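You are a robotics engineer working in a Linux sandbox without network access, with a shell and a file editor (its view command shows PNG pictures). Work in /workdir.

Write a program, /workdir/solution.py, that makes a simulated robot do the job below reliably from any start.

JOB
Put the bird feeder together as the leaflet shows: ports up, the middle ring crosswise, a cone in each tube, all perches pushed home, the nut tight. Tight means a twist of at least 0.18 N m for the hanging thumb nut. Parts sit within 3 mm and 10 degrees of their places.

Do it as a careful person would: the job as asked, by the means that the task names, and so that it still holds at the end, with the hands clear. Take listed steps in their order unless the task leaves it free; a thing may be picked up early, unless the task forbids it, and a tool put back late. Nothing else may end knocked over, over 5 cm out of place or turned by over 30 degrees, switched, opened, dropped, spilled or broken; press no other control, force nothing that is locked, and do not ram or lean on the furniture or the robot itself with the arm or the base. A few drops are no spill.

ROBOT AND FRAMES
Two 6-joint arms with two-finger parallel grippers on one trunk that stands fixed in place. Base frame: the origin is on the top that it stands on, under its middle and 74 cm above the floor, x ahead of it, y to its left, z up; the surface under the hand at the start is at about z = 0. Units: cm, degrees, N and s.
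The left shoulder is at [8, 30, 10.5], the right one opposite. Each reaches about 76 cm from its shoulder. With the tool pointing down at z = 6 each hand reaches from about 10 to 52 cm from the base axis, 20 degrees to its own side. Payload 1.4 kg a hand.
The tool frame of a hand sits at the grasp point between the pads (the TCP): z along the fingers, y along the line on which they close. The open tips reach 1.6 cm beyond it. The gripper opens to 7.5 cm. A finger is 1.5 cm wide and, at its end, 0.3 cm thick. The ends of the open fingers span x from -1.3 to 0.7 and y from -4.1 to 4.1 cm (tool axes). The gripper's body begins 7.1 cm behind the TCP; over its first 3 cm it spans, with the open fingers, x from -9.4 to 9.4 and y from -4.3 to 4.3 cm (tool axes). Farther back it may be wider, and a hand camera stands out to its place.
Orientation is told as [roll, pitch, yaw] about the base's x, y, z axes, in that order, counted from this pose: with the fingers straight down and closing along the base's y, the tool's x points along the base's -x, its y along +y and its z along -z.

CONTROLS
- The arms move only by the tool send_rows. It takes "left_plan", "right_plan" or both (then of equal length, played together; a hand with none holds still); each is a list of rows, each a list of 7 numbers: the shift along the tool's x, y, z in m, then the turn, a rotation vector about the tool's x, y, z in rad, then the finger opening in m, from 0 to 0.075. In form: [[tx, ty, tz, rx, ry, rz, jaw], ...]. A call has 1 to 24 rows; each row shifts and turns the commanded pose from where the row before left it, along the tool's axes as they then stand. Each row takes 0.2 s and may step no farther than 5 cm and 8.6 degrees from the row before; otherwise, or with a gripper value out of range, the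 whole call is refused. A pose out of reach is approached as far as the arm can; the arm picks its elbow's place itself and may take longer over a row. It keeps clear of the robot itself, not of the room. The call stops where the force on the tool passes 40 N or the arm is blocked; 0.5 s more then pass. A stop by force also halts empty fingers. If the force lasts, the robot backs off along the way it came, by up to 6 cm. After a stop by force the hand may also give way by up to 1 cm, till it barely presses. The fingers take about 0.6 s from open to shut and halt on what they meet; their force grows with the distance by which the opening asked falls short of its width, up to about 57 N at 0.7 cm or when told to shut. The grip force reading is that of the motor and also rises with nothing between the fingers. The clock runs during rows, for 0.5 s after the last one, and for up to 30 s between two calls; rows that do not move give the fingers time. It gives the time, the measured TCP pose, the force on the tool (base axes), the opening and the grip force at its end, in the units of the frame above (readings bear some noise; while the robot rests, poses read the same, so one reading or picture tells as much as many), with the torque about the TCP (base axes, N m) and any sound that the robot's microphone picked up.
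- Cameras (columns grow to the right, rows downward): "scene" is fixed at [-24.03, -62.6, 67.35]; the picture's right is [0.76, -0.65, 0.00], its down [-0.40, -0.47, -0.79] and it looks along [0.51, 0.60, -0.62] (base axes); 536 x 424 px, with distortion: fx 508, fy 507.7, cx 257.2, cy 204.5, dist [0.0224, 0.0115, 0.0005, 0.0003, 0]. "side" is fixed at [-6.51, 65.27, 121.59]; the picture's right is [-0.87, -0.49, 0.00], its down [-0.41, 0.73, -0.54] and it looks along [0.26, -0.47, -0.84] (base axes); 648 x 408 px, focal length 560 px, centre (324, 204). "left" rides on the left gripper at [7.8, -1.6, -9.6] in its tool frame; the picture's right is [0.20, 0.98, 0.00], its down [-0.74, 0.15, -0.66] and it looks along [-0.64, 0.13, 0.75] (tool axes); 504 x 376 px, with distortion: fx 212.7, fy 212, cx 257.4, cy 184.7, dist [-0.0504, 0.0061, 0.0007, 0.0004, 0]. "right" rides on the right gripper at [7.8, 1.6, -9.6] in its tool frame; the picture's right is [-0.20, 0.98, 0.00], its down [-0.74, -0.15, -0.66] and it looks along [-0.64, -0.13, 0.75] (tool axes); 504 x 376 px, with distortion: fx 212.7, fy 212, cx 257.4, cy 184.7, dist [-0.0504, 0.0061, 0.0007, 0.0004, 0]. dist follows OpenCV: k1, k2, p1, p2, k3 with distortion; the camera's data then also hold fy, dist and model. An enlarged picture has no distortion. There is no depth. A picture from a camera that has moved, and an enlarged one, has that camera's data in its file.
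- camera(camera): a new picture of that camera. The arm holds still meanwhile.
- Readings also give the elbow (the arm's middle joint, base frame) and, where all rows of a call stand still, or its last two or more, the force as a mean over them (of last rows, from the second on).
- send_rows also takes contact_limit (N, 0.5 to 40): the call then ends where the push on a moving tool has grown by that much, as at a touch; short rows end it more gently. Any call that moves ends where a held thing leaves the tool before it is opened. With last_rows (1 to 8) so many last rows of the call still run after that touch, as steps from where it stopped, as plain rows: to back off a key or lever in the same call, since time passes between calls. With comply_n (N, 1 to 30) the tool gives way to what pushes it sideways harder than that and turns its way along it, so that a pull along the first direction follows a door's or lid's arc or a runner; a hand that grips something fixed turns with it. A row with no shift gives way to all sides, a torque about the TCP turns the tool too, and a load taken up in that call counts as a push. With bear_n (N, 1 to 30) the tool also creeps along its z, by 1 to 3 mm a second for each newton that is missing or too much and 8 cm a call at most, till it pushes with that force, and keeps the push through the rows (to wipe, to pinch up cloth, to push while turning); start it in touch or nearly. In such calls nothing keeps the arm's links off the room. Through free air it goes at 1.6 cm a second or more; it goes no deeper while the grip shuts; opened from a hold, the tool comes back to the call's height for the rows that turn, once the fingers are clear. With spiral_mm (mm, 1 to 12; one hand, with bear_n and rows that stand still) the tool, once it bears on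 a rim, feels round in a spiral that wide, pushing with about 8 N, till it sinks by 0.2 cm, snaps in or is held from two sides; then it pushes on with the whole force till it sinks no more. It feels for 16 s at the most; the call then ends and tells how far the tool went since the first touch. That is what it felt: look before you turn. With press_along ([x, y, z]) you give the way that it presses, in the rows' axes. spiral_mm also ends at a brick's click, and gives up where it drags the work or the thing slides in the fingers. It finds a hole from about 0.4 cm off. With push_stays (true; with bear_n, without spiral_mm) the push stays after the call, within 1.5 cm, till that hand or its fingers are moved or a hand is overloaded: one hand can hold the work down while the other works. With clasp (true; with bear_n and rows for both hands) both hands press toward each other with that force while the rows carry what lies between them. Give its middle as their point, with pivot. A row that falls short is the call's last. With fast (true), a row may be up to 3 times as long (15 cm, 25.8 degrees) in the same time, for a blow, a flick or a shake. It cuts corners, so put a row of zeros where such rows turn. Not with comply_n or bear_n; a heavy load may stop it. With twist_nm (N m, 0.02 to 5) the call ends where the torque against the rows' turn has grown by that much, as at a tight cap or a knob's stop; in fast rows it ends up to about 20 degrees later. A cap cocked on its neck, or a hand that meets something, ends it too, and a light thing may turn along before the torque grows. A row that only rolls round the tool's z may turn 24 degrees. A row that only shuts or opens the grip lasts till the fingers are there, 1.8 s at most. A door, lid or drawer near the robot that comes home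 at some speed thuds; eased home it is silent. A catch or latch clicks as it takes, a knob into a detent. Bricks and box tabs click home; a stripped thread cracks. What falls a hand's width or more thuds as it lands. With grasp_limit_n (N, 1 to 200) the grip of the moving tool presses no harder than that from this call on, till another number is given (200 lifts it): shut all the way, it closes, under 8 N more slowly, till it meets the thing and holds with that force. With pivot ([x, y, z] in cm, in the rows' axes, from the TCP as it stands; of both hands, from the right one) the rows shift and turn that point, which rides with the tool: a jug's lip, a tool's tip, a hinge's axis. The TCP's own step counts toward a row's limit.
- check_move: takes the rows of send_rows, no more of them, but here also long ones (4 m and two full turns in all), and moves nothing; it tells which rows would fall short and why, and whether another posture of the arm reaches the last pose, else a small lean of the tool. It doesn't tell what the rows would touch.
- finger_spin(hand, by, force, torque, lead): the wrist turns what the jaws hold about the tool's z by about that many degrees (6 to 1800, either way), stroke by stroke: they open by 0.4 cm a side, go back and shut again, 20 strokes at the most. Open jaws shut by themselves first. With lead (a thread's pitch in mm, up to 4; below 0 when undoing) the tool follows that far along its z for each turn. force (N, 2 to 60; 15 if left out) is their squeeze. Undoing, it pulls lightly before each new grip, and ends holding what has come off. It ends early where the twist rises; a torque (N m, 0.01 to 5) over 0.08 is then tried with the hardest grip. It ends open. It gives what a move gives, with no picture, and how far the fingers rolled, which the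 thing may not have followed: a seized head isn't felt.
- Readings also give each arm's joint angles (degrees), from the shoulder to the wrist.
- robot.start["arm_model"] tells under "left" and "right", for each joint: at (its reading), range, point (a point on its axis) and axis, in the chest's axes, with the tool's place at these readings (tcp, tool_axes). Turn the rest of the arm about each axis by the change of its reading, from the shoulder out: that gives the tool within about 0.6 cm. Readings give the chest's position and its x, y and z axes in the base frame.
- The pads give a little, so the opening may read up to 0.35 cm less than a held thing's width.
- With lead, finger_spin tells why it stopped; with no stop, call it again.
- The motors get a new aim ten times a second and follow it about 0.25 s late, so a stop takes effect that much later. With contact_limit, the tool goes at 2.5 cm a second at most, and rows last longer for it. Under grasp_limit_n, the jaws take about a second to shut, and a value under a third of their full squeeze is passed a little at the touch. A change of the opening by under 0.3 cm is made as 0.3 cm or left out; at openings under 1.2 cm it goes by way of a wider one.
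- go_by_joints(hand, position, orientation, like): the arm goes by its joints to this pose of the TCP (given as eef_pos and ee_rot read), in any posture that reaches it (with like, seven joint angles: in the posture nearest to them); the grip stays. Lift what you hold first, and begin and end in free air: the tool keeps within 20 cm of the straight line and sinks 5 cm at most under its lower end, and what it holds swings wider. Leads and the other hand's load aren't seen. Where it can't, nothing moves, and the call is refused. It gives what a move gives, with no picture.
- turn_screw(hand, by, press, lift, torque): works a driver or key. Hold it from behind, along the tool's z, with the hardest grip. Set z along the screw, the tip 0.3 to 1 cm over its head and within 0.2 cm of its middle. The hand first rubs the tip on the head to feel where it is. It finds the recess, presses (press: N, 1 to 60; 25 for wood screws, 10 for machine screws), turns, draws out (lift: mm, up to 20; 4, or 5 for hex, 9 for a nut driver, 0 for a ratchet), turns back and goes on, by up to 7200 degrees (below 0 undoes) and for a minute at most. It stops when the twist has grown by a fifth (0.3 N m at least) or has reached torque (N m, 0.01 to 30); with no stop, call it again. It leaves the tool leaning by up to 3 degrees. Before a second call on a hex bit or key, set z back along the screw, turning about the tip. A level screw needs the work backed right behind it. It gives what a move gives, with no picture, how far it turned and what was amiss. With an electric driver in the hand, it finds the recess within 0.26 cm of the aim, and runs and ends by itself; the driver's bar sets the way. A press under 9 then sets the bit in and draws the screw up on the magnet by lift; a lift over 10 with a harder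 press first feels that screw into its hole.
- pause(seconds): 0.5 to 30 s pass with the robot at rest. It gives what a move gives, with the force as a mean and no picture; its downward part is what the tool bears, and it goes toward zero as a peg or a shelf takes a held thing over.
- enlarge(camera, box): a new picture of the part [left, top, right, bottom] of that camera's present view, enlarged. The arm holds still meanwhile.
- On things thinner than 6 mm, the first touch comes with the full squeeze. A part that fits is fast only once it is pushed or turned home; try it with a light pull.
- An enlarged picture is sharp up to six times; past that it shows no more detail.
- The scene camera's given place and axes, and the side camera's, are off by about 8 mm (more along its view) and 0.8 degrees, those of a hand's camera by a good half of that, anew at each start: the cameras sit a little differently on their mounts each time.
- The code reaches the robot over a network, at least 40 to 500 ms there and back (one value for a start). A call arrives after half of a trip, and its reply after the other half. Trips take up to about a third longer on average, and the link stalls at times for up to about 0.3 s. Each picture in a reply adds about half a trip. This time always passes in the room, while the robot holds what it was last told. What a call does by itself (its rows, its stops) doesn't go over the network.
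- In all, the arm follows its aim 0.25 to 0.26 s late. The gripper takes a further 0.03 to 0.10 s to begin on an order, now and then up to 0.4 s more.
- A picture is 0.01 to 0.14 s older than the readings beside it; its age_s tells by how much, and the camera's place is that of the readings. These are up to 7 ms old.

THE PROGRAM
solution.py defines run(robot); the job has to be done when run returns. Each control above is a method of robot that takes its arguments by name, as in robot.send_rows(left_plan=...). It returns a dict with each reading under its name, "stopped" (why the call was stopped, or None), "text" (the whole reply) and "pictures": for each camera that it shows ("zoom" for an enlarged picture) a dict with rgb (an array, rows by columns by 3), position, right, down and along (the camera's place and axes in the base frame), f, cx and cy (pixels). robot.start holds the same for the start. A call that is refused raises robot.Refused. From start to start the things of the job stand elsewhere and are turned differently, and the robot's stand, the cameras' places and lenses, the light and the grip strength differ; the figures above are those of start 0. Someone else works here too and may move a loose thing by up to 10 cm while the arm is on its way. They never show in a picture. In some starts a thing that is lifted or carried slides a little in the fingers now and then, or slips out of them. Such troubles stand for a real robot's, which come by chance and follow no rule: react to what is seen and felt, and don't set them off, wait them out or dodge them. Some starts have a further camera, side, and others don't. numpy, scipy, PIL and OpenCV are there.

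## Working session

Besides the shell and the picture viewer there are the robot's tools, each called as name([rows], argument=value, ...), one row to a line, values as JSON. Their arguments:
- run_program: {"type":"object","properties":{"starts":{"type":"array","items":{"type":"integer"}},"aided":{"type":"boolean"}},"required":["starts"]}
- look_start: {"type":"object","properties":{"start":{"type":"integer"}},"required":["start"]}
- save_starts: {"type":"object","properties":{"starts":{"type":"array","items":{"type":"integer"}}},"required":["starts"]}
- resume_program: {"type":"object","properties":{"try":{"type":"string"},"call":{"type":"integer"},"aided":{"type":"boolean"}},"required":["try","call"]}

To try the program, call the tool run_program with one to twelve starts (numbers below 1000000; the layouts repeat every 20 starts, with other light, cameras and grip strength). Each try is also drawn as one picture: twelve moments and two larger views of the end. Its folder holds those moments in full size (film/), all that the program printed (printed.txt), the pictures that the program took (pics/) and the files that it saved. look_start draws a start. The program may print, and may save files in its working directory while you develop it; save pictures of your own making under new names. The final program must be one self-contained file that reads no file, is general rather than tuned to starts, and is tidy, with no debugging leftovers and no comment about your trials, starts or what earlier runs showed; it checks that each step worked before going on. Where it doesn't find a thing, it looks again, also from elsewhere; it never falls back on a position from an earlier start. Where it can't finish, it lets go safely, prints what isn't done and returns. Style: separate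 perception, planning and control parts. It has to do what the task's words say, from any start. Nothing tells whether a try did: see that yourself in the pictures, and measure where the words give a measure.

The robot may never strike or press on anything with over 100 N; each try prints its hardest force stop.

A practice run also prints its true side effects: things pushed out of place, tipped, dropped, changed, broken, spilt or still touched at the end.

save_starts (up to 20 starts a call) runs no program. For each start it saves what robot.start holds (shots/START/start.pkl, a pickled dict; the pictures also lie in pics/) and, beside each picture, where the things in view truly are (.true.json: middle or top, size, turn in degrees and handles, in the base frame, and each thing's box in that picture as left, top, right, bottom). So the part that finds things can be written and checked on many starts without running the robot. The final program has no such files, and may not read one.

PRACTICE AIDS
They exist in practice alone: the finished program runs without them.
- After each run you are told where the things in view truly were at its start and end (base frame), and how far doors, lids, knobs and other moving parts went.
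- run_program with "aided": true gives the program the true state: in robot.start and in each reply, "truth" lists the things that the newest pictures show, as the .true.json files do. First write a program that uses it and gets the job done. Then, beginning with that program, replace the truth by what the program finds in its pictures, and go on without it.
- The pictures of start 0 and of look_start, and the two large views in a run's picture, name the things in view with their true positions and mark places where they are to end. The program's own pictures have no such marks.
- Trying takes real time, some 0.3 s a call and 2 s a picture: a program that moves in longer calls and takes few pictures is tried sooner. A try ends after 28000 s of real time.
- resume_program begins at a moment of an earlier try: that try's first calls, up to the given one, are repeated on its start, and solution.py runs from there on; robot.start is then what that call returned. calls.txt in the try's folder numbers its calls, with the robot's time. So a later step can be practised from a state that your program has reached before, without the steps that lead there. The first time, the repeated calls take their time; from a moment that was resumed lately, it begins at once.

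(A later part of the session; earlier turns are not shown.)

```bash
cd /workdir; for d in runs/022*; do echo $d; grep "lost\|resting\|nut\|tilt\|   rel \|handiest\|Trouble" $d/dev.txt | cut -c1-170; done
```

```text
runs/022_start21
  seek nut 0.68/0.56(42.2 -49.6 1.82) 0.34/0.07(25.4 59.2 1.30) 0.23/0.30(26.7 53.4 1.27)
   lost []
   resting [(-42, 0.62), (37, 0.34), (-133, 0.34), (-139, 0.36), (-42, 0.62), (138, 0.46), (44, 0.32), ('up', 0.33)]
   handiest left 0.0 -48
   lying nut [ 0.03 -0.34 -0.36 -0.06 -0.07  2.05] 0.58/0.82
   held nut [ 0.13 -0.01 -0.38  0.49  2.59  0.44] 0.53/0.77 2.7
   held nut [ 0.01  0.01 -0.01  0.55 -0.14  0.04] 0.52/0.80 2.7
   resting [(-30, 0.57), (150, 0.54), (-114, 0.38), (64, 0.39), (-119, 0.38), (-24, 0.37), (-127, 0.31), (-30, 0.58)]
   handiest right 0.69 30
   lying nut [-0.07 -0.03  0.07  0.04  0.08 -0.15] 0.51/0.90
   held nut [-0.04 -0.    0.08 -0.66  0.1   0.02] 0.53/0.71 2.7
tilt 80.13716399741354 93 -30
   held nut [-0.03 -0.01  0.03 -0.28 -0.14  0.06] 0.53/0.53 2.7
   rel [-0.18 -0.01 25.69] [0.77 0.93]
   rel [ 0.08  0.09 25.12] [-0.5   0.87]
   rel [ 0.01 -0.01 24.89] [0.25 0.18]
== call 153 nut t=265 real 421
runs/022_start22
  seek nut 0.54/0.67(35.5 -54.3 1.45) 0.21/0.00(35.0 64.6 1.28) 0.20/0.23(36.6 54.9 1.32)
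   lost []
   resting [(28, 0.57), (-151, 0.59), (29, 0.55), (-91, 0.28), (124, 0.33), (132, 0.32), (-59, 0.3), (-151, 0.59)]
   handiest left 0.0 -60
   lying nut [-0.21  0.14 -0.04 -0.07  0.12  0.36] 0.43/0.51
   held nut [ 0.1  -0.02 -0.06 -0.31 -0.5   0.08] 0.49/0.48 2.66
   held nut [ 0.01  0.   -0.02 -0.29 -0.05 -0.01] 0.47/0.35 2.66
   resting [(95, 0.57), (11, 0.34), (95, 0.71), (2, 0.36), (178, 0.33), (-169, 0.27), (171, 0.32), (-85, 0.32)]
   handiest left 0.0 -60
   lying nut [-0.19  0.27  0.07  0.09  0.    0.13] 0.63/0.52
   held nut [-0.01 -0.02 -0.02  0.19  0.09  0.06] 0.80/0.24 2.66
   held nut [ 0.   -0.   -0.    0.37 -0.    0.16] 0.79/0.23 2.66
    nut,yaw=b.take_for_rod(NUT,shift(NUT_SEAT*Z)); arm=nut.carrier
    raise Trouble(f"no fitting posture for the {arm.name} arm")
<run_path>.Trouble: no fitting posture for the left arm
runs/022_start25
  seek nut 0.52/0.81(37.1 -48.3 1.26) 0.16/0.18(35.0 65.5 1.43) 0.09/0.00(33.7 70.7 1.24)
   lost []
   resting [(90, 0.22), (-90, 0.24), (99, 0.19), (-77, 0.18), (-157, 0.24), (22, 0.26), (110, 0.27), (-100, 0.17)]
    nut,yaw=b.take_for_rod(NUT,shift(NUT_SEAT*Z)); arm=nut.carrier
    raise Trouble(f"the {part.kind.name} isn't where it was")
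<run_path>.Trouble: the nut isn't where it was
runs/022_start28
  seek nut 0.59/0.41(41.8 -44.6 1.64) 0.15/0.10(35.2 71.4 1.18) 0.13/0.13(35.9 64.6 1.30)
   lost []
   resting [(-49, 0.71), (131, 0.55), (-137, 0.33), (-149, 0.36), (-137, 0.39), (38, 0.34), (-49, 0.69), (29, 0.35)]
   handiest right 0.56 54
   lying nut [ 0.    0.07 -0.36 -0.07 -0.06 -1.36] 0.57/0.62
   held nut [-0.13  0.01 -0.08  0.45 -1.24 -2.18] 0.56/0.50 2.7
tilt 78.72723957973588 111 -3
   held nut [-0.04 -0.    0.05  0.36  0.62 -0.24] 0.51/0.55 2.7
   rel [ 0.34 -0.03 25.57] [0.14 1.34]
   rel [-0.02  0.05 25.24] [0.7  0.61]
   rel [-0.07 -0.05 25.02] [0.54 0.98]
== call 127 nut t=223 real 380
runs/022_start33
  seek nut 0.41/0.47(36.9 -16.9 1.38)
   lost []
   resting [(-40, 0.57), (140, 0.61), (141, 0.6), (-40, 0.58), (-40, 0.58), (140, 0.6), (-121, 0.31), ('up', 0.3)]
   handiest right 0.51 66
   lying nut [-0.02  0.1  -0.01  0.12  0.14  0.18] 0.42/0.55
   held nut [ 0.04 -0.03  0.06  0.02 -0.47  0.13] 0.44/0.42 2.74
tilt 69.3910617814327 108 21
    b.take_places(nut,NUT_SEAT,first)
    raise Trouble(f"no fitting posture for the {arm.name} arm")
<run_path>.Trouble: no fitting posture for the right arm
runs/022_start37
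  seek nut 0.57/0.42(47.4 -51.8 1.66) 0.24/0.23(38.3 53.1 1.28) 0.16/0.13(36.4 54.4 0.75)
   lost []
   resting [(46, 0.71), (-134, 0.54), (46, 0.71), (-134, 0.54), (130, 0.37), (152, 0.31), (141, 0.27), (-129, 0.31)]
   handiest right 0.58 42
   lying nut [ 0.1   0.02 -0.17  0.02 -0.02  0.31] 0.55/0.63
   held nut [-0.13 -0.01  0.14  0.19 -2.64 -0.08] 0.59/0.80 2.7
tilt 77.44452385687669 99 -15
   held nut [-0.01 -0.01  0.01  0.1  -0.07  0.39] 0.58/0.52 2.7
   rel [-0.05 -0.33 25.67] [-0.31  2.14]
   rel [ 0.06 -0.19 25.09] [0.21 0.34]
   rel [ 0.05  0.12 24.89] [0.01 1.11]
== call 129 nut t=288 real 432
```

```bash
cd /workdir && wc -l src/*.py dev/*.py && ls runs | tail -30
```

```text
    17 src/00_head.py
   165 src/10_geometry.py
    88 src/15_shapes.py
   219 src/17_parts.py
   214 src/20_camera.py
   143 src/30_fit.py
   269 src/40_find.py
   162 src/50_space.py
   283 src/55_plan.py
   232 src/60_arm.py
   268 src/70_work.py
   244 src/80_job.py
     1 dev/cal0.py
    53 dev/devlog.py
    23 dev/e1.py
    30 dev/e10.py
    43 dev/e11.py
    14 dev/e12.py
    23 dev/e13.py
     9 dev/e14.py
    15 dev/e2.py
    25 dev/e3.py
    14 dev/e4.py
    24 dev/e5.py
    44 dev/e6.py
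    32 dev/e7.py
    28 dev/e8.py
    16 dev/e9.py
     6 dev/ed.py
    54 dev/fitk.py
     8 dev/fits.py
    40 dev/kin.py
    36 dev/lib0.py
     6 dev/m_base.py
    17 dev/m_finger.py
    10 dev/m_rest.py
    12 dev/m_ring.py
     6 dev/main.py
    33 dev/measure.py
    10 dev/montage.py
     7 dev/moved.py
    12 dev/mv.py
    56 dev/offline.py
    23 dev/old.py
     9 dev/pics.py
    21 dev/reach.py
    69 dev/sfm.py
    17 dev/show_truth.py
     4 dev/state.py
     6 dev/t1.py
     8 dev/t10.py
    10 dev/t11.py
     5 dev/t12.py
    22 dev/t13.py
    20 dev/t14.py
    17 dev/t15.py
    13 dev/t16.py
     7 dev/t17.py
     6 dev/t18.py
     4 dev/t19.py
    23 dev/t2.py
     8 dev/t20.py
    14 dev/t21.py
     7 dev/t22.py
     9 dev/t23.py
    43 dev/t24.py
    26 dev/t25.py
    10 dev/t26.py
     8 dev/t27.py
    18 dev/t28.py
    22 dev/t29.py
    48 dev/t3.py
    40 dev/t30.py
     9 dev/t31.py
    12 dev/t32.py
     6 dev/t33.py
    10 dev/t34.py
    15 dev/t4.py
     6 dev/t5.py
     9 dev/t6.py
    15 dev/t7.py
    13 dev/t8.py
     6 dev/t9.py
  3649 total
009_start0
010_start0
011_start0
012_start1
012_start10
012_start12
012_start13
012_start18
012_start4
013_start0
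014_start0
015_start0
016_start0
017_start0
018_start0
018_start2
018_start3
018_start5
019_start0
019_start2
019_start3
019_start5
020_start3
021_start5
022_start21
022_start22
022_start25
022_start28
022_start33
022_start37
```

```bash
cd /workdir && cat src/00_head.py src/10_geometry.py src/15_shapes.py src/17_parts.py
```

```text
"""Assembles the bird feeder with two arms. Lengths are in cm, poses are 4 x 4 matrices."""
import copy
import itertools
from contextlib import contextmanager, suppress
from dataclasses import dataclass, field, replace
from functools import cached_property

import cv2
import numpy as np
from scipy.spatial import ConvexHull, cKDTree
from scipy.spatial.distance import cdist
from scipy.spatial.transform import Rotation


class Trouble(Exception):
    """A step didn't work out."""


# ======================================================================================
# Geometry and kinematics
# ======================================================================================

X, Y, Z = np.eye(3)
FINGERS_DOWN = np.diag([-1.0, 1.0, -1.0, 1.0])
JOINTS = [0, 1, 3, 4, 5, 6]         # the six real joints among the seven readings
UPRIGHT_ARM = np.radians([0, 0, 90, 90, 90, 0])
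HAND_WEIGHT_AT = (-4, 0, -14)
SAG_PER_CM = np.array([0, 0.01, 0.017, 0.03, 0.075, 0])
norm = np.linalg.norm


def unit(v):
    return v / np.maximum(norm(v, axis=-1, keepdims=True), 1e-12)


def rotation(vector):
    return cv2.Rodrigues(np.asarray(vector, float))[0]


def rotation_vector(matrix):
    return Rotation.from_matrix(matrix).as_rotvec()


def make_pose(matrix=np.eye(3), position=(0, 0, 0)):
    pose = np.eye(4)
    pose[:3, :3], pose[:3, 3] = matrix, position
    return pose


def shift(vector):
    return make_pose(position=vector)


def turn(axis, degrees):
    return make_pose(rotation(np.radians(degrees) * axis))


def inverse(pose):
    return make_pose(pose[:3, :3].T, -pose[:3, :3].T @ pose[:3, 3])


def transform(pose, points):
    return np.asarray(points) @ pose[:3, :3].T + pose[:3, 3]


def nudged(pose, step):
    """The pose shifted by step[:3] and turned about its own origin by step[3:] (outer axes)."""
    return make_pose(rotation(step[3:]) @ pose[:3, :3], pose[:3, 3] + step[:3])


def difference(goal, pose):
    """The step that nudges pose to goal."""
    return np.r_[goal[:3, 3] - pose[:3, 3], rotation_vector(goal[:3, :3] @ pose[:3, :3].T)]


def orthonormal(columns):
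    u, _, v = np.linalg.svd(np.transpose(columns))
    return u @ v


def heading(vector):
    return np.degrees(np.arctan2(vector[1], vector[0]))


def direction(degrees):
    return turn(Z, degrees)[:3, 0]


def wrapped(degrees, period=360):
    return (degrees + period / 2) % period - period / 2


def angle_between(a, b):
    return np.degrees(np.arccos(np.clip(unit(a) @ unit(b), -1, 1)))


def hand_pose(position, azimuth, tilt):
    """A tool that closes level and leans from straight down toward the azimuth."""
    return shift(position) @ turn(Z, azimuth) @ turn(Y, -tilt) @ FINGERS_DOWN


class Chain:
    """Kinematics of one arm, kept for its upper arm upright and its fingers straight down."""

    def __init__(self, model, chest):
        self.zero = np.radians(model["at"])[JOINTS]
        self.low, self.high = np.radians(model["range"])[JOINTS].T
        self.points = np.array(model["point"])[JOINTS] + chest
        self.axes = unit(np.array(model["axis"])[JOINTS])
        self.tool = make_pose(orthonormal(model["tool_axes"]), np.array(model["tcp"]) + chest)
        self.tool, self.points, self.axes = self.links(UPRIGHT_ARM)
        self.zero = UPRIGHT_ARM

    def move(self, change):
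        """Stands the whole arm elsewhere."""
        self.points, self.tool = transform(change, self.points), change @ self.tool
        self.axes = self.axes @ change[:3, :3].T

    def links(self, q):
        """The tool's pose, a point on each joint's axis, and those axes."""
        matrix, origin = np.eye(3), np.zeros(3)
        points, axes = np.empty((2, 6, 3))
        for i, angle in enumerate(q - self.zero):
            points[i], axes[i] = matrix @ self.points[i] + origin, matrix @ self.axes[i]
            matrix = matrix @ rotation(self.axes[i] * angle)
            origin = points[i] - matrix @ self.points[i]
        return make_pose(matrix, origin) @ self.tool, points, axes

    def forward(self, q):
        return self.links(q)[0]

    def jacobian(self, q, rider=np.eye(4)):
        """The pose of a frame that rides on the tool, and how each joint nudges it."""
        pose, points, axes = self.links(q)
        pose = pose @ rider
        return pose, np.vstack([np.cross(axes, pose[:3, 3] - points).T, axes.T])

    def sag(self, q):
        """How far the hand's weight bends each joint beyond its motor."""
        levers = -self.jacobian(q, shift(HAND_WEIGHT_AT))[1][2]
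        return np.radians(SAG_PER_CM * levers)

    def solve(self, goal, seed):
        """Joint angles near the seed that give the pose, limits aside; None if there are none."""
        q, scale = np.array(seed, float), np.array([0.05, 0.05, 0.05, 1, 1, 1])
        for _ in range(25):
            pose, jacobian = self.jacobian(q)
            error, jacobian = difference(goal, pose) * scale, jacobian * scale[:, None]
            if norm(error) < 2e-5:
                return q
            step = np.linalg.solve(jacobian.T @ jacobian + 1e-4 * np.eye(6), jacobian.T @ error)
            q += step * min(1, 0.6 / np.abs(step).max())
        return None

    def margin(self, q):
        """Degrees left to the nearest joint limit."""
        return np.degrees(min((q - self.low).min(), (self.high - q).min()))

    def ease(self, q):
        """The same, where a tightly folded elbow counts as a limit too."""
        return min(self.margin(q), np.degrees(q[2]) - 22)

    def reach(self, goal, margin=2):
        """Elbow-up joint angles for the pose, or None if it is out of reach."""
        foot, shoulder, elbow, wrist, cross, _ = self.points
        drop = wrist[2] - cross[2]
        centre = transform(goal @ inverse(self.tool), wrist - drop * Z) - foot
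        swing = turn(Z, heading(centre))[:3, :3]
        bend = swing.T @ goal[:3, :3] @ self.tool[:3, :3].T
        pitch = np.arctan2(bend[0, 2], bend[2, 2])
        roll, spin = np.arcsin(np.clip(-bend[1, 2], -1, 1)), np.arctan2(bend[1, 0], bend[1, 1])
        span = centre @ swing + drop * rotation(pitch * Y)[:, 2] + foot - shoulder
        span, upper, fore = (complex(v[2], v[0]) for v in (span, elbow - shoulder, wrist - elbow))
        cosine = (abs(span) ** 2 + abs(upper) ** 2 - abs(fore) ** 2) / (2 * abs(span * upper))
        if abs(cosine) > 0.99:
            return None
        lean = np.angle(span / upper) - np.arccos(cosine)
        slope = np.angle((span - upper * np.exp(1j * lean)) / fore)
        angles = [np.radians(heading(centre)), lean, slope - lean, pitch - slope, roll, spin]
        q = self.zero + np.sum(self.axes * [Z, Y, Y, Y, X, Z], 1) * angles
        return self.solve(goal, q) if self.margin(q) >= margin else None


# ======================================================================================
# Shapes
# ======================================================================================

def loft(loops):
    """Triangles that join loops of points: anticlockwise ones, from the bottom up, face outward."""
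    lower, upper = np.array(loops[:-1], float), np.array(loops[1:], float)
    a, b, c, d = lower, np.roll(lower, -1, 1), np.roll(upper, -1, 1), upper
    return np.concatenate([np.stack([a, b, c], 2), np.stack([a, c, d], 2)]).reshape(-1, 3, 3)


def lathe(profile, sides=32):
    """A line of (radius, height), with the material on its left, swept round the z axis."""
    circle = np.exp(2j * np.pi * np.arange(sides) / sides) * (1 + 2 / sides ** 2)
    return loft([[(r * point.real, r * point.imag, z) for point in circle] for r, z in profile])


def blocks(levels):
    """Joins rectangles, each given as (least x, most x, least y, most y, height)."""
    return loft([[(x0, y0, z), (x1, y0, z), (x1, y1, z), (x0, y1, z)]
                 for x0, x1, y0, y1, z in levels])


def square_bar(profile):
    return blocks([(-half, half, -half, half, z) for half, z in profile])


class Shape:
    """A surface of triangles, with the points at which a camera may see edges on it."""

    def __init__(self, *pieces, spacing=0.25):
        faces = np.concatenate(pieces)
        normals = np.cross(faces[:, 1] - faces[:, 0], faces[:, 2] - faces[:, 0])
        areas = norm(normals, axis=1) / 2
        self.faces, self.normals = faces[areas > 1e-9], unit(normals[areas > 1e-9])
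        self.areas = areas[areas > 1e-9]
        sides = {}
        for face, normal in zip(self.faces.round(6).tolist(), self.normals):
            for a, b in itertools.combinations(map(tuple, face), 2):
                sides.setdefault((b, a) if (b, a) in sides else (a, b), []).append(normal)
        marks = []
        for ends, beside in sides.items():
            a, b = np.array(ends)
            first, second = beside[0], beside[-1] if len(beside) > 1 else np.zeros(3)
            if first @ second < 0.9999:
                count = int(norm(b - a) / spacing) + 1
                marks += [(a + (b - a) * (k + 0.5) / count, unit(b - a), first, second)
                          for k in range(count)]
        marks = np.array(marks)
        self.marks, self.tangents, self.beside = marks[:, 0], marks[:, 1], marks[:, 2:]

    def joined(self, other, pose=np.eye(4)):
        """This shape together with another that stands in that pose."""
        whole, turned = copy.copy(self), make_pose(pose[:3, :3])
        for name, change in (("faces", pose), ("marks", pose), ("normals", turned), ("tangents", turned),
                             ("beside", turned)):
            setattr(whole, name, np.r_[getattr(self, name), transform(change, getattr(other, name))])
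        whole.areas = np.r_[self.areas, other.areas]
        return whole

    def only(self, chosen):
        """The same shape, with edges to be sought at the chosen marks alone."""
        some = copy.copy(self)
        some.marks, some.tangents, some.beside = self.marks[chosen], self.tangents[chosen], self.beside[chosen]
        return some

    def outline(self, eye):
        """Indices of the marks that are creases or contours when seen from there."""
        first, second = np.einsum("nkd,nd->kn", self.beside, eye - self.marks) > 0
        creased = np.sum(self.beside[:, 0] * self.beside[:, 1], 1) < 0.6
        return np.flatnonzero((first != second) | (creased & first))

    def hides(self, points, eye):
        """Which of the points it hides from the eye."""
        corners = self.faces - eye
        corners = corners[np.sum(corners[:, 0] * self.normals, 1) < -1e-4]
        rays = points - eye
        rays = (rays - 0.06 * unit(rays)).T.astype(np.float32)
        shares = np.linalg.inv(corners).transpose(2, 0, 1).astype(np.float32) @ rays
        return np.any((shares.min(0) >= 0) & (shares.sum(0) > 1), axis=0)

    def sample(self, count):
        """Points spread over the surface."""
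        chance = np.random.default_rng(0)
        chosen = np.searchsorted(np.cumsum(self.areas), (np.arange(count) + 0.5) / count * self.areas.sum())
        return np.einsum("nk,nkd->nd", chance.dirichlet(np.ones(3), count), self.faces[chosen])


# ======================================================================================
# The parts of the kit and the hand
# ======================================================================================

SOCKET_HEIGHT, SOCKET_MOUTH, SOCKET_DEPTH = 0.93, 4.3, 1.45
PERCH_LENGTH = 6.4
ROD_TOP, ROD_SHOULDER, BOSS_TOP, DISH_RADIUS = 24.7, 20.93, 2.0, 7.08
NUT_SEAT = 22.4
RECESS = 0.6                            # how deep a tube sits in a ring
TRAY_FLOOR, TRAY_RIM = 0.4, 1.0
OPEN = 7.5


@dataclass(eq=False)
class Kind:
    """A sort of part. Its frame has z along its axis and the origin in the middle of its foot."""
    name: str
    shape: Shape
    colour: tuple                       # least and most (hue, saturation, value)
    proof: float                        # the share of its edges that has to show for it to be there
    width: float = 0.0                  # where the fingers take it
    grip: float = 0.0                   # height of the finger tips over its foot
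    bite: float = 0.0                   # how far they reach past its axis
    squeeze: float = 25                 # N
    tilts: tuple = (57.5,)              # of the hand that brings it down the rod
    bore: float = 0.0                   # height over its foot at which its hole begins
    period: int = 1                     # turned by so many degrees about its axis, it looks the same
    rests: tuple = (np.eye(4),)         # the ways in which it may lie on a level, the usual one first

    @property
    def height(self):
        return self.shape.faces[..., 2].max()

    @property
    def radius(self):
        return self.shape.faces[..., 1].max()

    @property
    def middle(self):
        return self.height / 2 * Z

    @property
    def span(self):
        return max(self.radius, self.height / 2)

    @cached_property
    def points(self):
        return np.r_[self.shape.sample(int(2 * self.shape.areas.sum())), self.shape.marks[::12]]

    def joined(self, other, pose, **changes):
        """What it becomes with another part fitted in that pose."""
        return replace(self, shape=self.shape.joined(other.shape, pose), **changes)


def ring_shape():
    ring = Shape(lathe([(2.64, 0), (2.85, 0), (2.85, 3), (2.64, 3), (2.64, 2.4), (2.2, 2.4),
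                        (2.2, 0.6), (2.64, 0.6), (2.64, 0)]),
                 square_bar([(0.44, 0.6), (0.79, 0.6), (0.79, 2.4), (0.44, 2.4), (0.44, 0.6)]))
    side = Shape(square_bar([(0.67, 2.7), (0.67, 4.27), (0, 4.27)]) - SOCKET_HEIGHT * X, spacing=0.06)
    side = side.joined(Shape(lathe([(0.42, 4.28), (0, 4.28)], 20) - SOCKET_HEIGHT * X,
                             lathe([(1, 2.92), (0, 2.92)], 20) * [0.47, 0.77, 1] - 2.27 * X))
    return ring.joined(side, turn(Y, 90)).joined(side, turn(Z, 180) @ turn(Y, 90))


def socket_pose(side, depth):
    """A perch that is so deep in a ring's socket (side 0 or 180), in the ring's frame."""
    return turn(Z, side) @ shift((SOCKET_MOUTH - depth, 0, SOCKET_HEIGHT)) @ turn(Y, 90)


def on_side(length, height, lean=90):
    """The pose of a part that lies on its side with its middle so high over the origin."""
    return shift(height * Z) @ turn(Y, lean) @ shift(-length / 2 * Z)


GREEN = (115, 0.26, 0.05), (179, 1, 0.62)
BASE = Kind("base", Shape(
    lathe([(0, 0), (6.5, 0), (DISH_RADIUS, 1.6), (6.77, 1.6), (6.27, 0.4), (2.84, 0.4),
           (2.84, BOSS_TOP), (2.5, BOSS_TOP), (2.5, 2.47), (0, 2.47)], 40),
    square_bar([(0.38, 2.47), (0.38, ROD_SHOULDER), (0.2, 21.72)]),
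    lathe([(0.29, ROD_SHOULDER), (0.29, 24.56), (0.18, ROD_TOP), (0, ROD_TOP)], 16), spacing=0.2),
    GREEN, 0.3, period=90)
PERCH = Kind("perch", Shape(lathe([(0, 0), (0.29, 0), (0.4, 0.11), (0.4, PERCH_LENGTH - 0.11),
                                   (0.29, PERCH_LENGTH), (0, PERCH_LENGTH)], 16)),
             ((15, 0.12, 0.5), (55, 0.65, 1)), 0.5, width=0.8, squeeze=200,
             rests=(on_side(PERCH_LENGTH, 1.6), on_side(PERCH_LENGTH, 0.4)))
PERCH_END = Shape(lathe([(0.4, PERCH_LENGTH - 0.4), (0.4, PERCH_LENGTH - 0.11), (0.29, PERCH_LENGTH),
                         (0, PERCH_LENGTH)], 16), spacing=0.04)
RING = Kind("ring", ring_shape(), GREEN, 0.33, width=5.7, grip=1.95, bore=RECESS, period=180)
HALF_RING = RING.joined(PERCH, socket_pose(180, SOCKET_DEPTH), period=360)
FULL_RING = HALF_RING.joined(PERCH, socket_pose(0, SOCKET_DEPTH), period=180)
RINGS = (RING, HALF_RING, FULL_RING)    # with no perch, with one, with both
CONE = Kind("cone", Shape(lathe([(0.61, 0), (1.5, 0), (1.5, 0.22), (0.94, 1.1), (0.94, 2.6),
                                 (0.61, 2.6), (0.61, 0)])),
            ((42, 0.5, 0.45), (66, 1, 1)), 0.45, width=1.9, grip=1.85, squeeze=20,
            rests=(np.eye(4), on_side(2.6, 1.22, 103)))
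TUBE = Kind("tube", Shape(lathe([(2.22, 0), (2.49, 0), (2.49, 3.8), (2.22, 3.8), (2.22, 0)])),
            ((0, 0, 0), (360, 1, 1)), 0.25, width=5.0, grip=2.5, squeeze=15, tilts=(60,),
            rests=(np.eye(4), on_side(3.8, 2.5)))
ROOF = Kind("roof", Shape(lathe([(0.6, 1.9), (6.26, 0), (6.26, 0.12), (1.2, 1.92), (1.2, 3.5),
                                 (0.6, 3.5), (0.6, 1.9)], 40), spacing=0.4),
            ((3, 0.38, 0.2), (27, 1, 1)), 0.45, width=2.4, grip=2.2, squeeze=30, tilts=(40, 47, 54), bore=1.9)
WASHER = Kind("washer", Shape(lathe([(0.35, 0), (1.1, 0), (1.1, 0.8), (0.35, 0.8), (0.35, 0)]), spacing=0.12),
              ((0, 0, 0), (360, 0.4, 0.33)), 0.4, width=2.2, grip=0.15, squeeze=15, tilts=(38, 45))
NUT = Kind("nut", Shape(lathe([(0.33, 0), (0.62, 0), (0.62, 0.4), (1.31, 0.4), (1.31, 1.6),
                               (0.33, 1.6), (0.33, 0)]), spacing=0.15),
           ((33, 0.45, 0.15), (85, 1, 1)), 0.35, width=2.7, grip=0.35, bite=0.45, tilts=(45, 60, 70, 80),
           rests=(np.eye(4), on_side(1.6, 1.31)))

# All loose parts, the plainest to see first.
KIT = [ROOF] + 3 * [RING] + 3 * [CONE] + 6 * [PERCH] + [NUT, WASHER] + 3 * [TUBE]

# The leaflet: what goes on the rod, the height of its foot there, and how it is turned.
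LEAFLET = [step for tier in range(3) for step in ((FULL_RING, 2.0 + 5.6 * tier, 90 * tier),
                                                  (CONE, 4.4 + 5.6 * tier, 0),
                                                  (TUBE, 4.4 + 5.6 * tier, 0))]
LEAFLET += [(ROOF, 18.1, 0), (WASHER, 21.6, 0), (NUT, NUT_SEAT, 0)]


@dataclass(eq=False)
class Part:
    kind: Kind
    pose: np.ndarray                    # in the room, or in the hand that carries it
    carrier: object = None
    origin: np.ndarray = None           # where it was last picked up

    @property
    def place(self):
        return self.pose if self.carrier is None else self.carrier.place @ self.pose

    @place.setter
    def place(self, place):
        self.pose = place if self.carrier is None else inverse(self.carrier.place) @ place

    @property
    def middle(self):
        return transform(self.place, self.kind.middle)

    @property
    def points(self):
        return transform(self.place, self.kind.points)

    @property
    def rest(self):
        """The way in which it lay when it was picked up."""
        return min(self.kind.rests, key=lambda rest: abs(rest[2, 2] - self.origin[2, 2]))

    def surroundings(self, margin):
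        """Points that lie about so far round its body."""
        points = self.kind.points - self.kind.middle
        points = points[norm(points[:, :2], axis=1) < self.kind.radius + 2]
        return transform(self.place, self.kind.middle + points + margin * unit(points))


class Scene:
    """What is known of the room."""

    def __init__(self, arms, base):
        self.arms, self.base = arms, base
        self.parts = [base]
        self.trays = []                 # the corners of each, anticlockwise
        self.fixtures = np.zeros((0, 3))    # points on whatever else stands about

    def held_by(self, arm):
        return next((part for part in self.parts if part.carrier is arm), None)

    def inside_trays(self, points):
        """How far each point is inside a tray's outline."""
        depth = np.full(len(points), -99.0)
        for corners in self.trays:
            inward = unit(np.roll(corners, -1, 0) - corners)[:, ::-1] * [-1, 1]
            depth = np.maximum(depth, (points[:, :2] @ inward.T - np.sum(corners * inward, 1)).min(1))
        return depth

    def level(self, points):
        return TRAY_FLOOR * (self.inside_trays(points) > 0)

    def rested(self, kind, pose):
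        """The nearest pose in which such a part lies still."""
        middle = transform(pose, kind.middle)
        spot, options = middle * (1, 1, 0) + self.level(middle[None]) * Z, []
        for rest in kind.rests:
            along = 0 if abs(rest[2, 2]) > 0.99 else 2
            options.append(shift(spot) @ turn(Z, heading(pose[:3, along]) - heading(rest[:3, along])) @ rest)
        return min(options, key=lambda option: norm(option[:3, 2:] - pose[:3, 2:]))

    def tray_points(self):
        """Points on the trays' rims and on the forks in which the perches lie."""
        rims = [np.linspace((*a, TRAY_RIM - 0.1), (*b, TRAY_RIM - 0.1), 60)
                for corners in self.trays for a, b in zip(corners, np.roll(corners, 1, 0))]
        forks = list(itertools.product((-2.6, -2.2, 2.2, 2.6), (-0.65, 0.65), (-0.9, -0.1)))
        return np.concatenate([np.zeros((0, 3))] + rims + [
            transform(shift(part.middle) @ turn(Z, heading(part.place[:3, 2])), forks)
            for part in self.parts if part.kind is PERCH and part.middle[2] > 1.5])

    def vacant(self, point, room):
        """Whether the point is that far from all known parts."""
        for part in self.parts:
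            x, y, z = transform(inverse(part.place), point) - part.kind.middle
            outside = max(np.hypot(x, y) - part.kind.radius, abs(z) - part.kind.height / 2)
            if min(outside, norm(part.points - point, axis=1).min() - 0.5) < room:
                return False
        return True


FINGER = blocks([(-9.5, 0.6, 0.53, 2.39, -6.15), (-9.5, 0.6, 0.45, 2.39, -5.0),
                 (-5.25, 0.6, 0.33, 1.66, -3.15), (-3.15, 0.58, 0.18, 0.8, -1.0),
                 (-0.68, 0.56, 0.0, 0.34, 1.58)])
FINGERS = {1: Shape(FINGER, spacing=0.15), -1: Shape(FINGER[:, ::-1] * [1, -1, 1], spacing=0.15)}
FINGER_TIPS = 1.3 * Z
PALM = Shape(blocks([(-4.4, -4.4, 0, 0, -20), (-7.3, -1.5, -2.9, 2.9, -20), (-9.4, 0.7, -4.3, 4.3, -9),
                     (-9.4, 0.7, -4.3, 4.3, -6.2), (-4.4, -4.4, 0, 0, -6.2)]))


def hand_shapes(tool, opening):
    """The (shape, pose) that make up a hand."""
    return [(finger, tool @ shift(side * opening / 2 * Y)) for side, finger in FINGERS.items()] + [
        (PALM, tool)]
```

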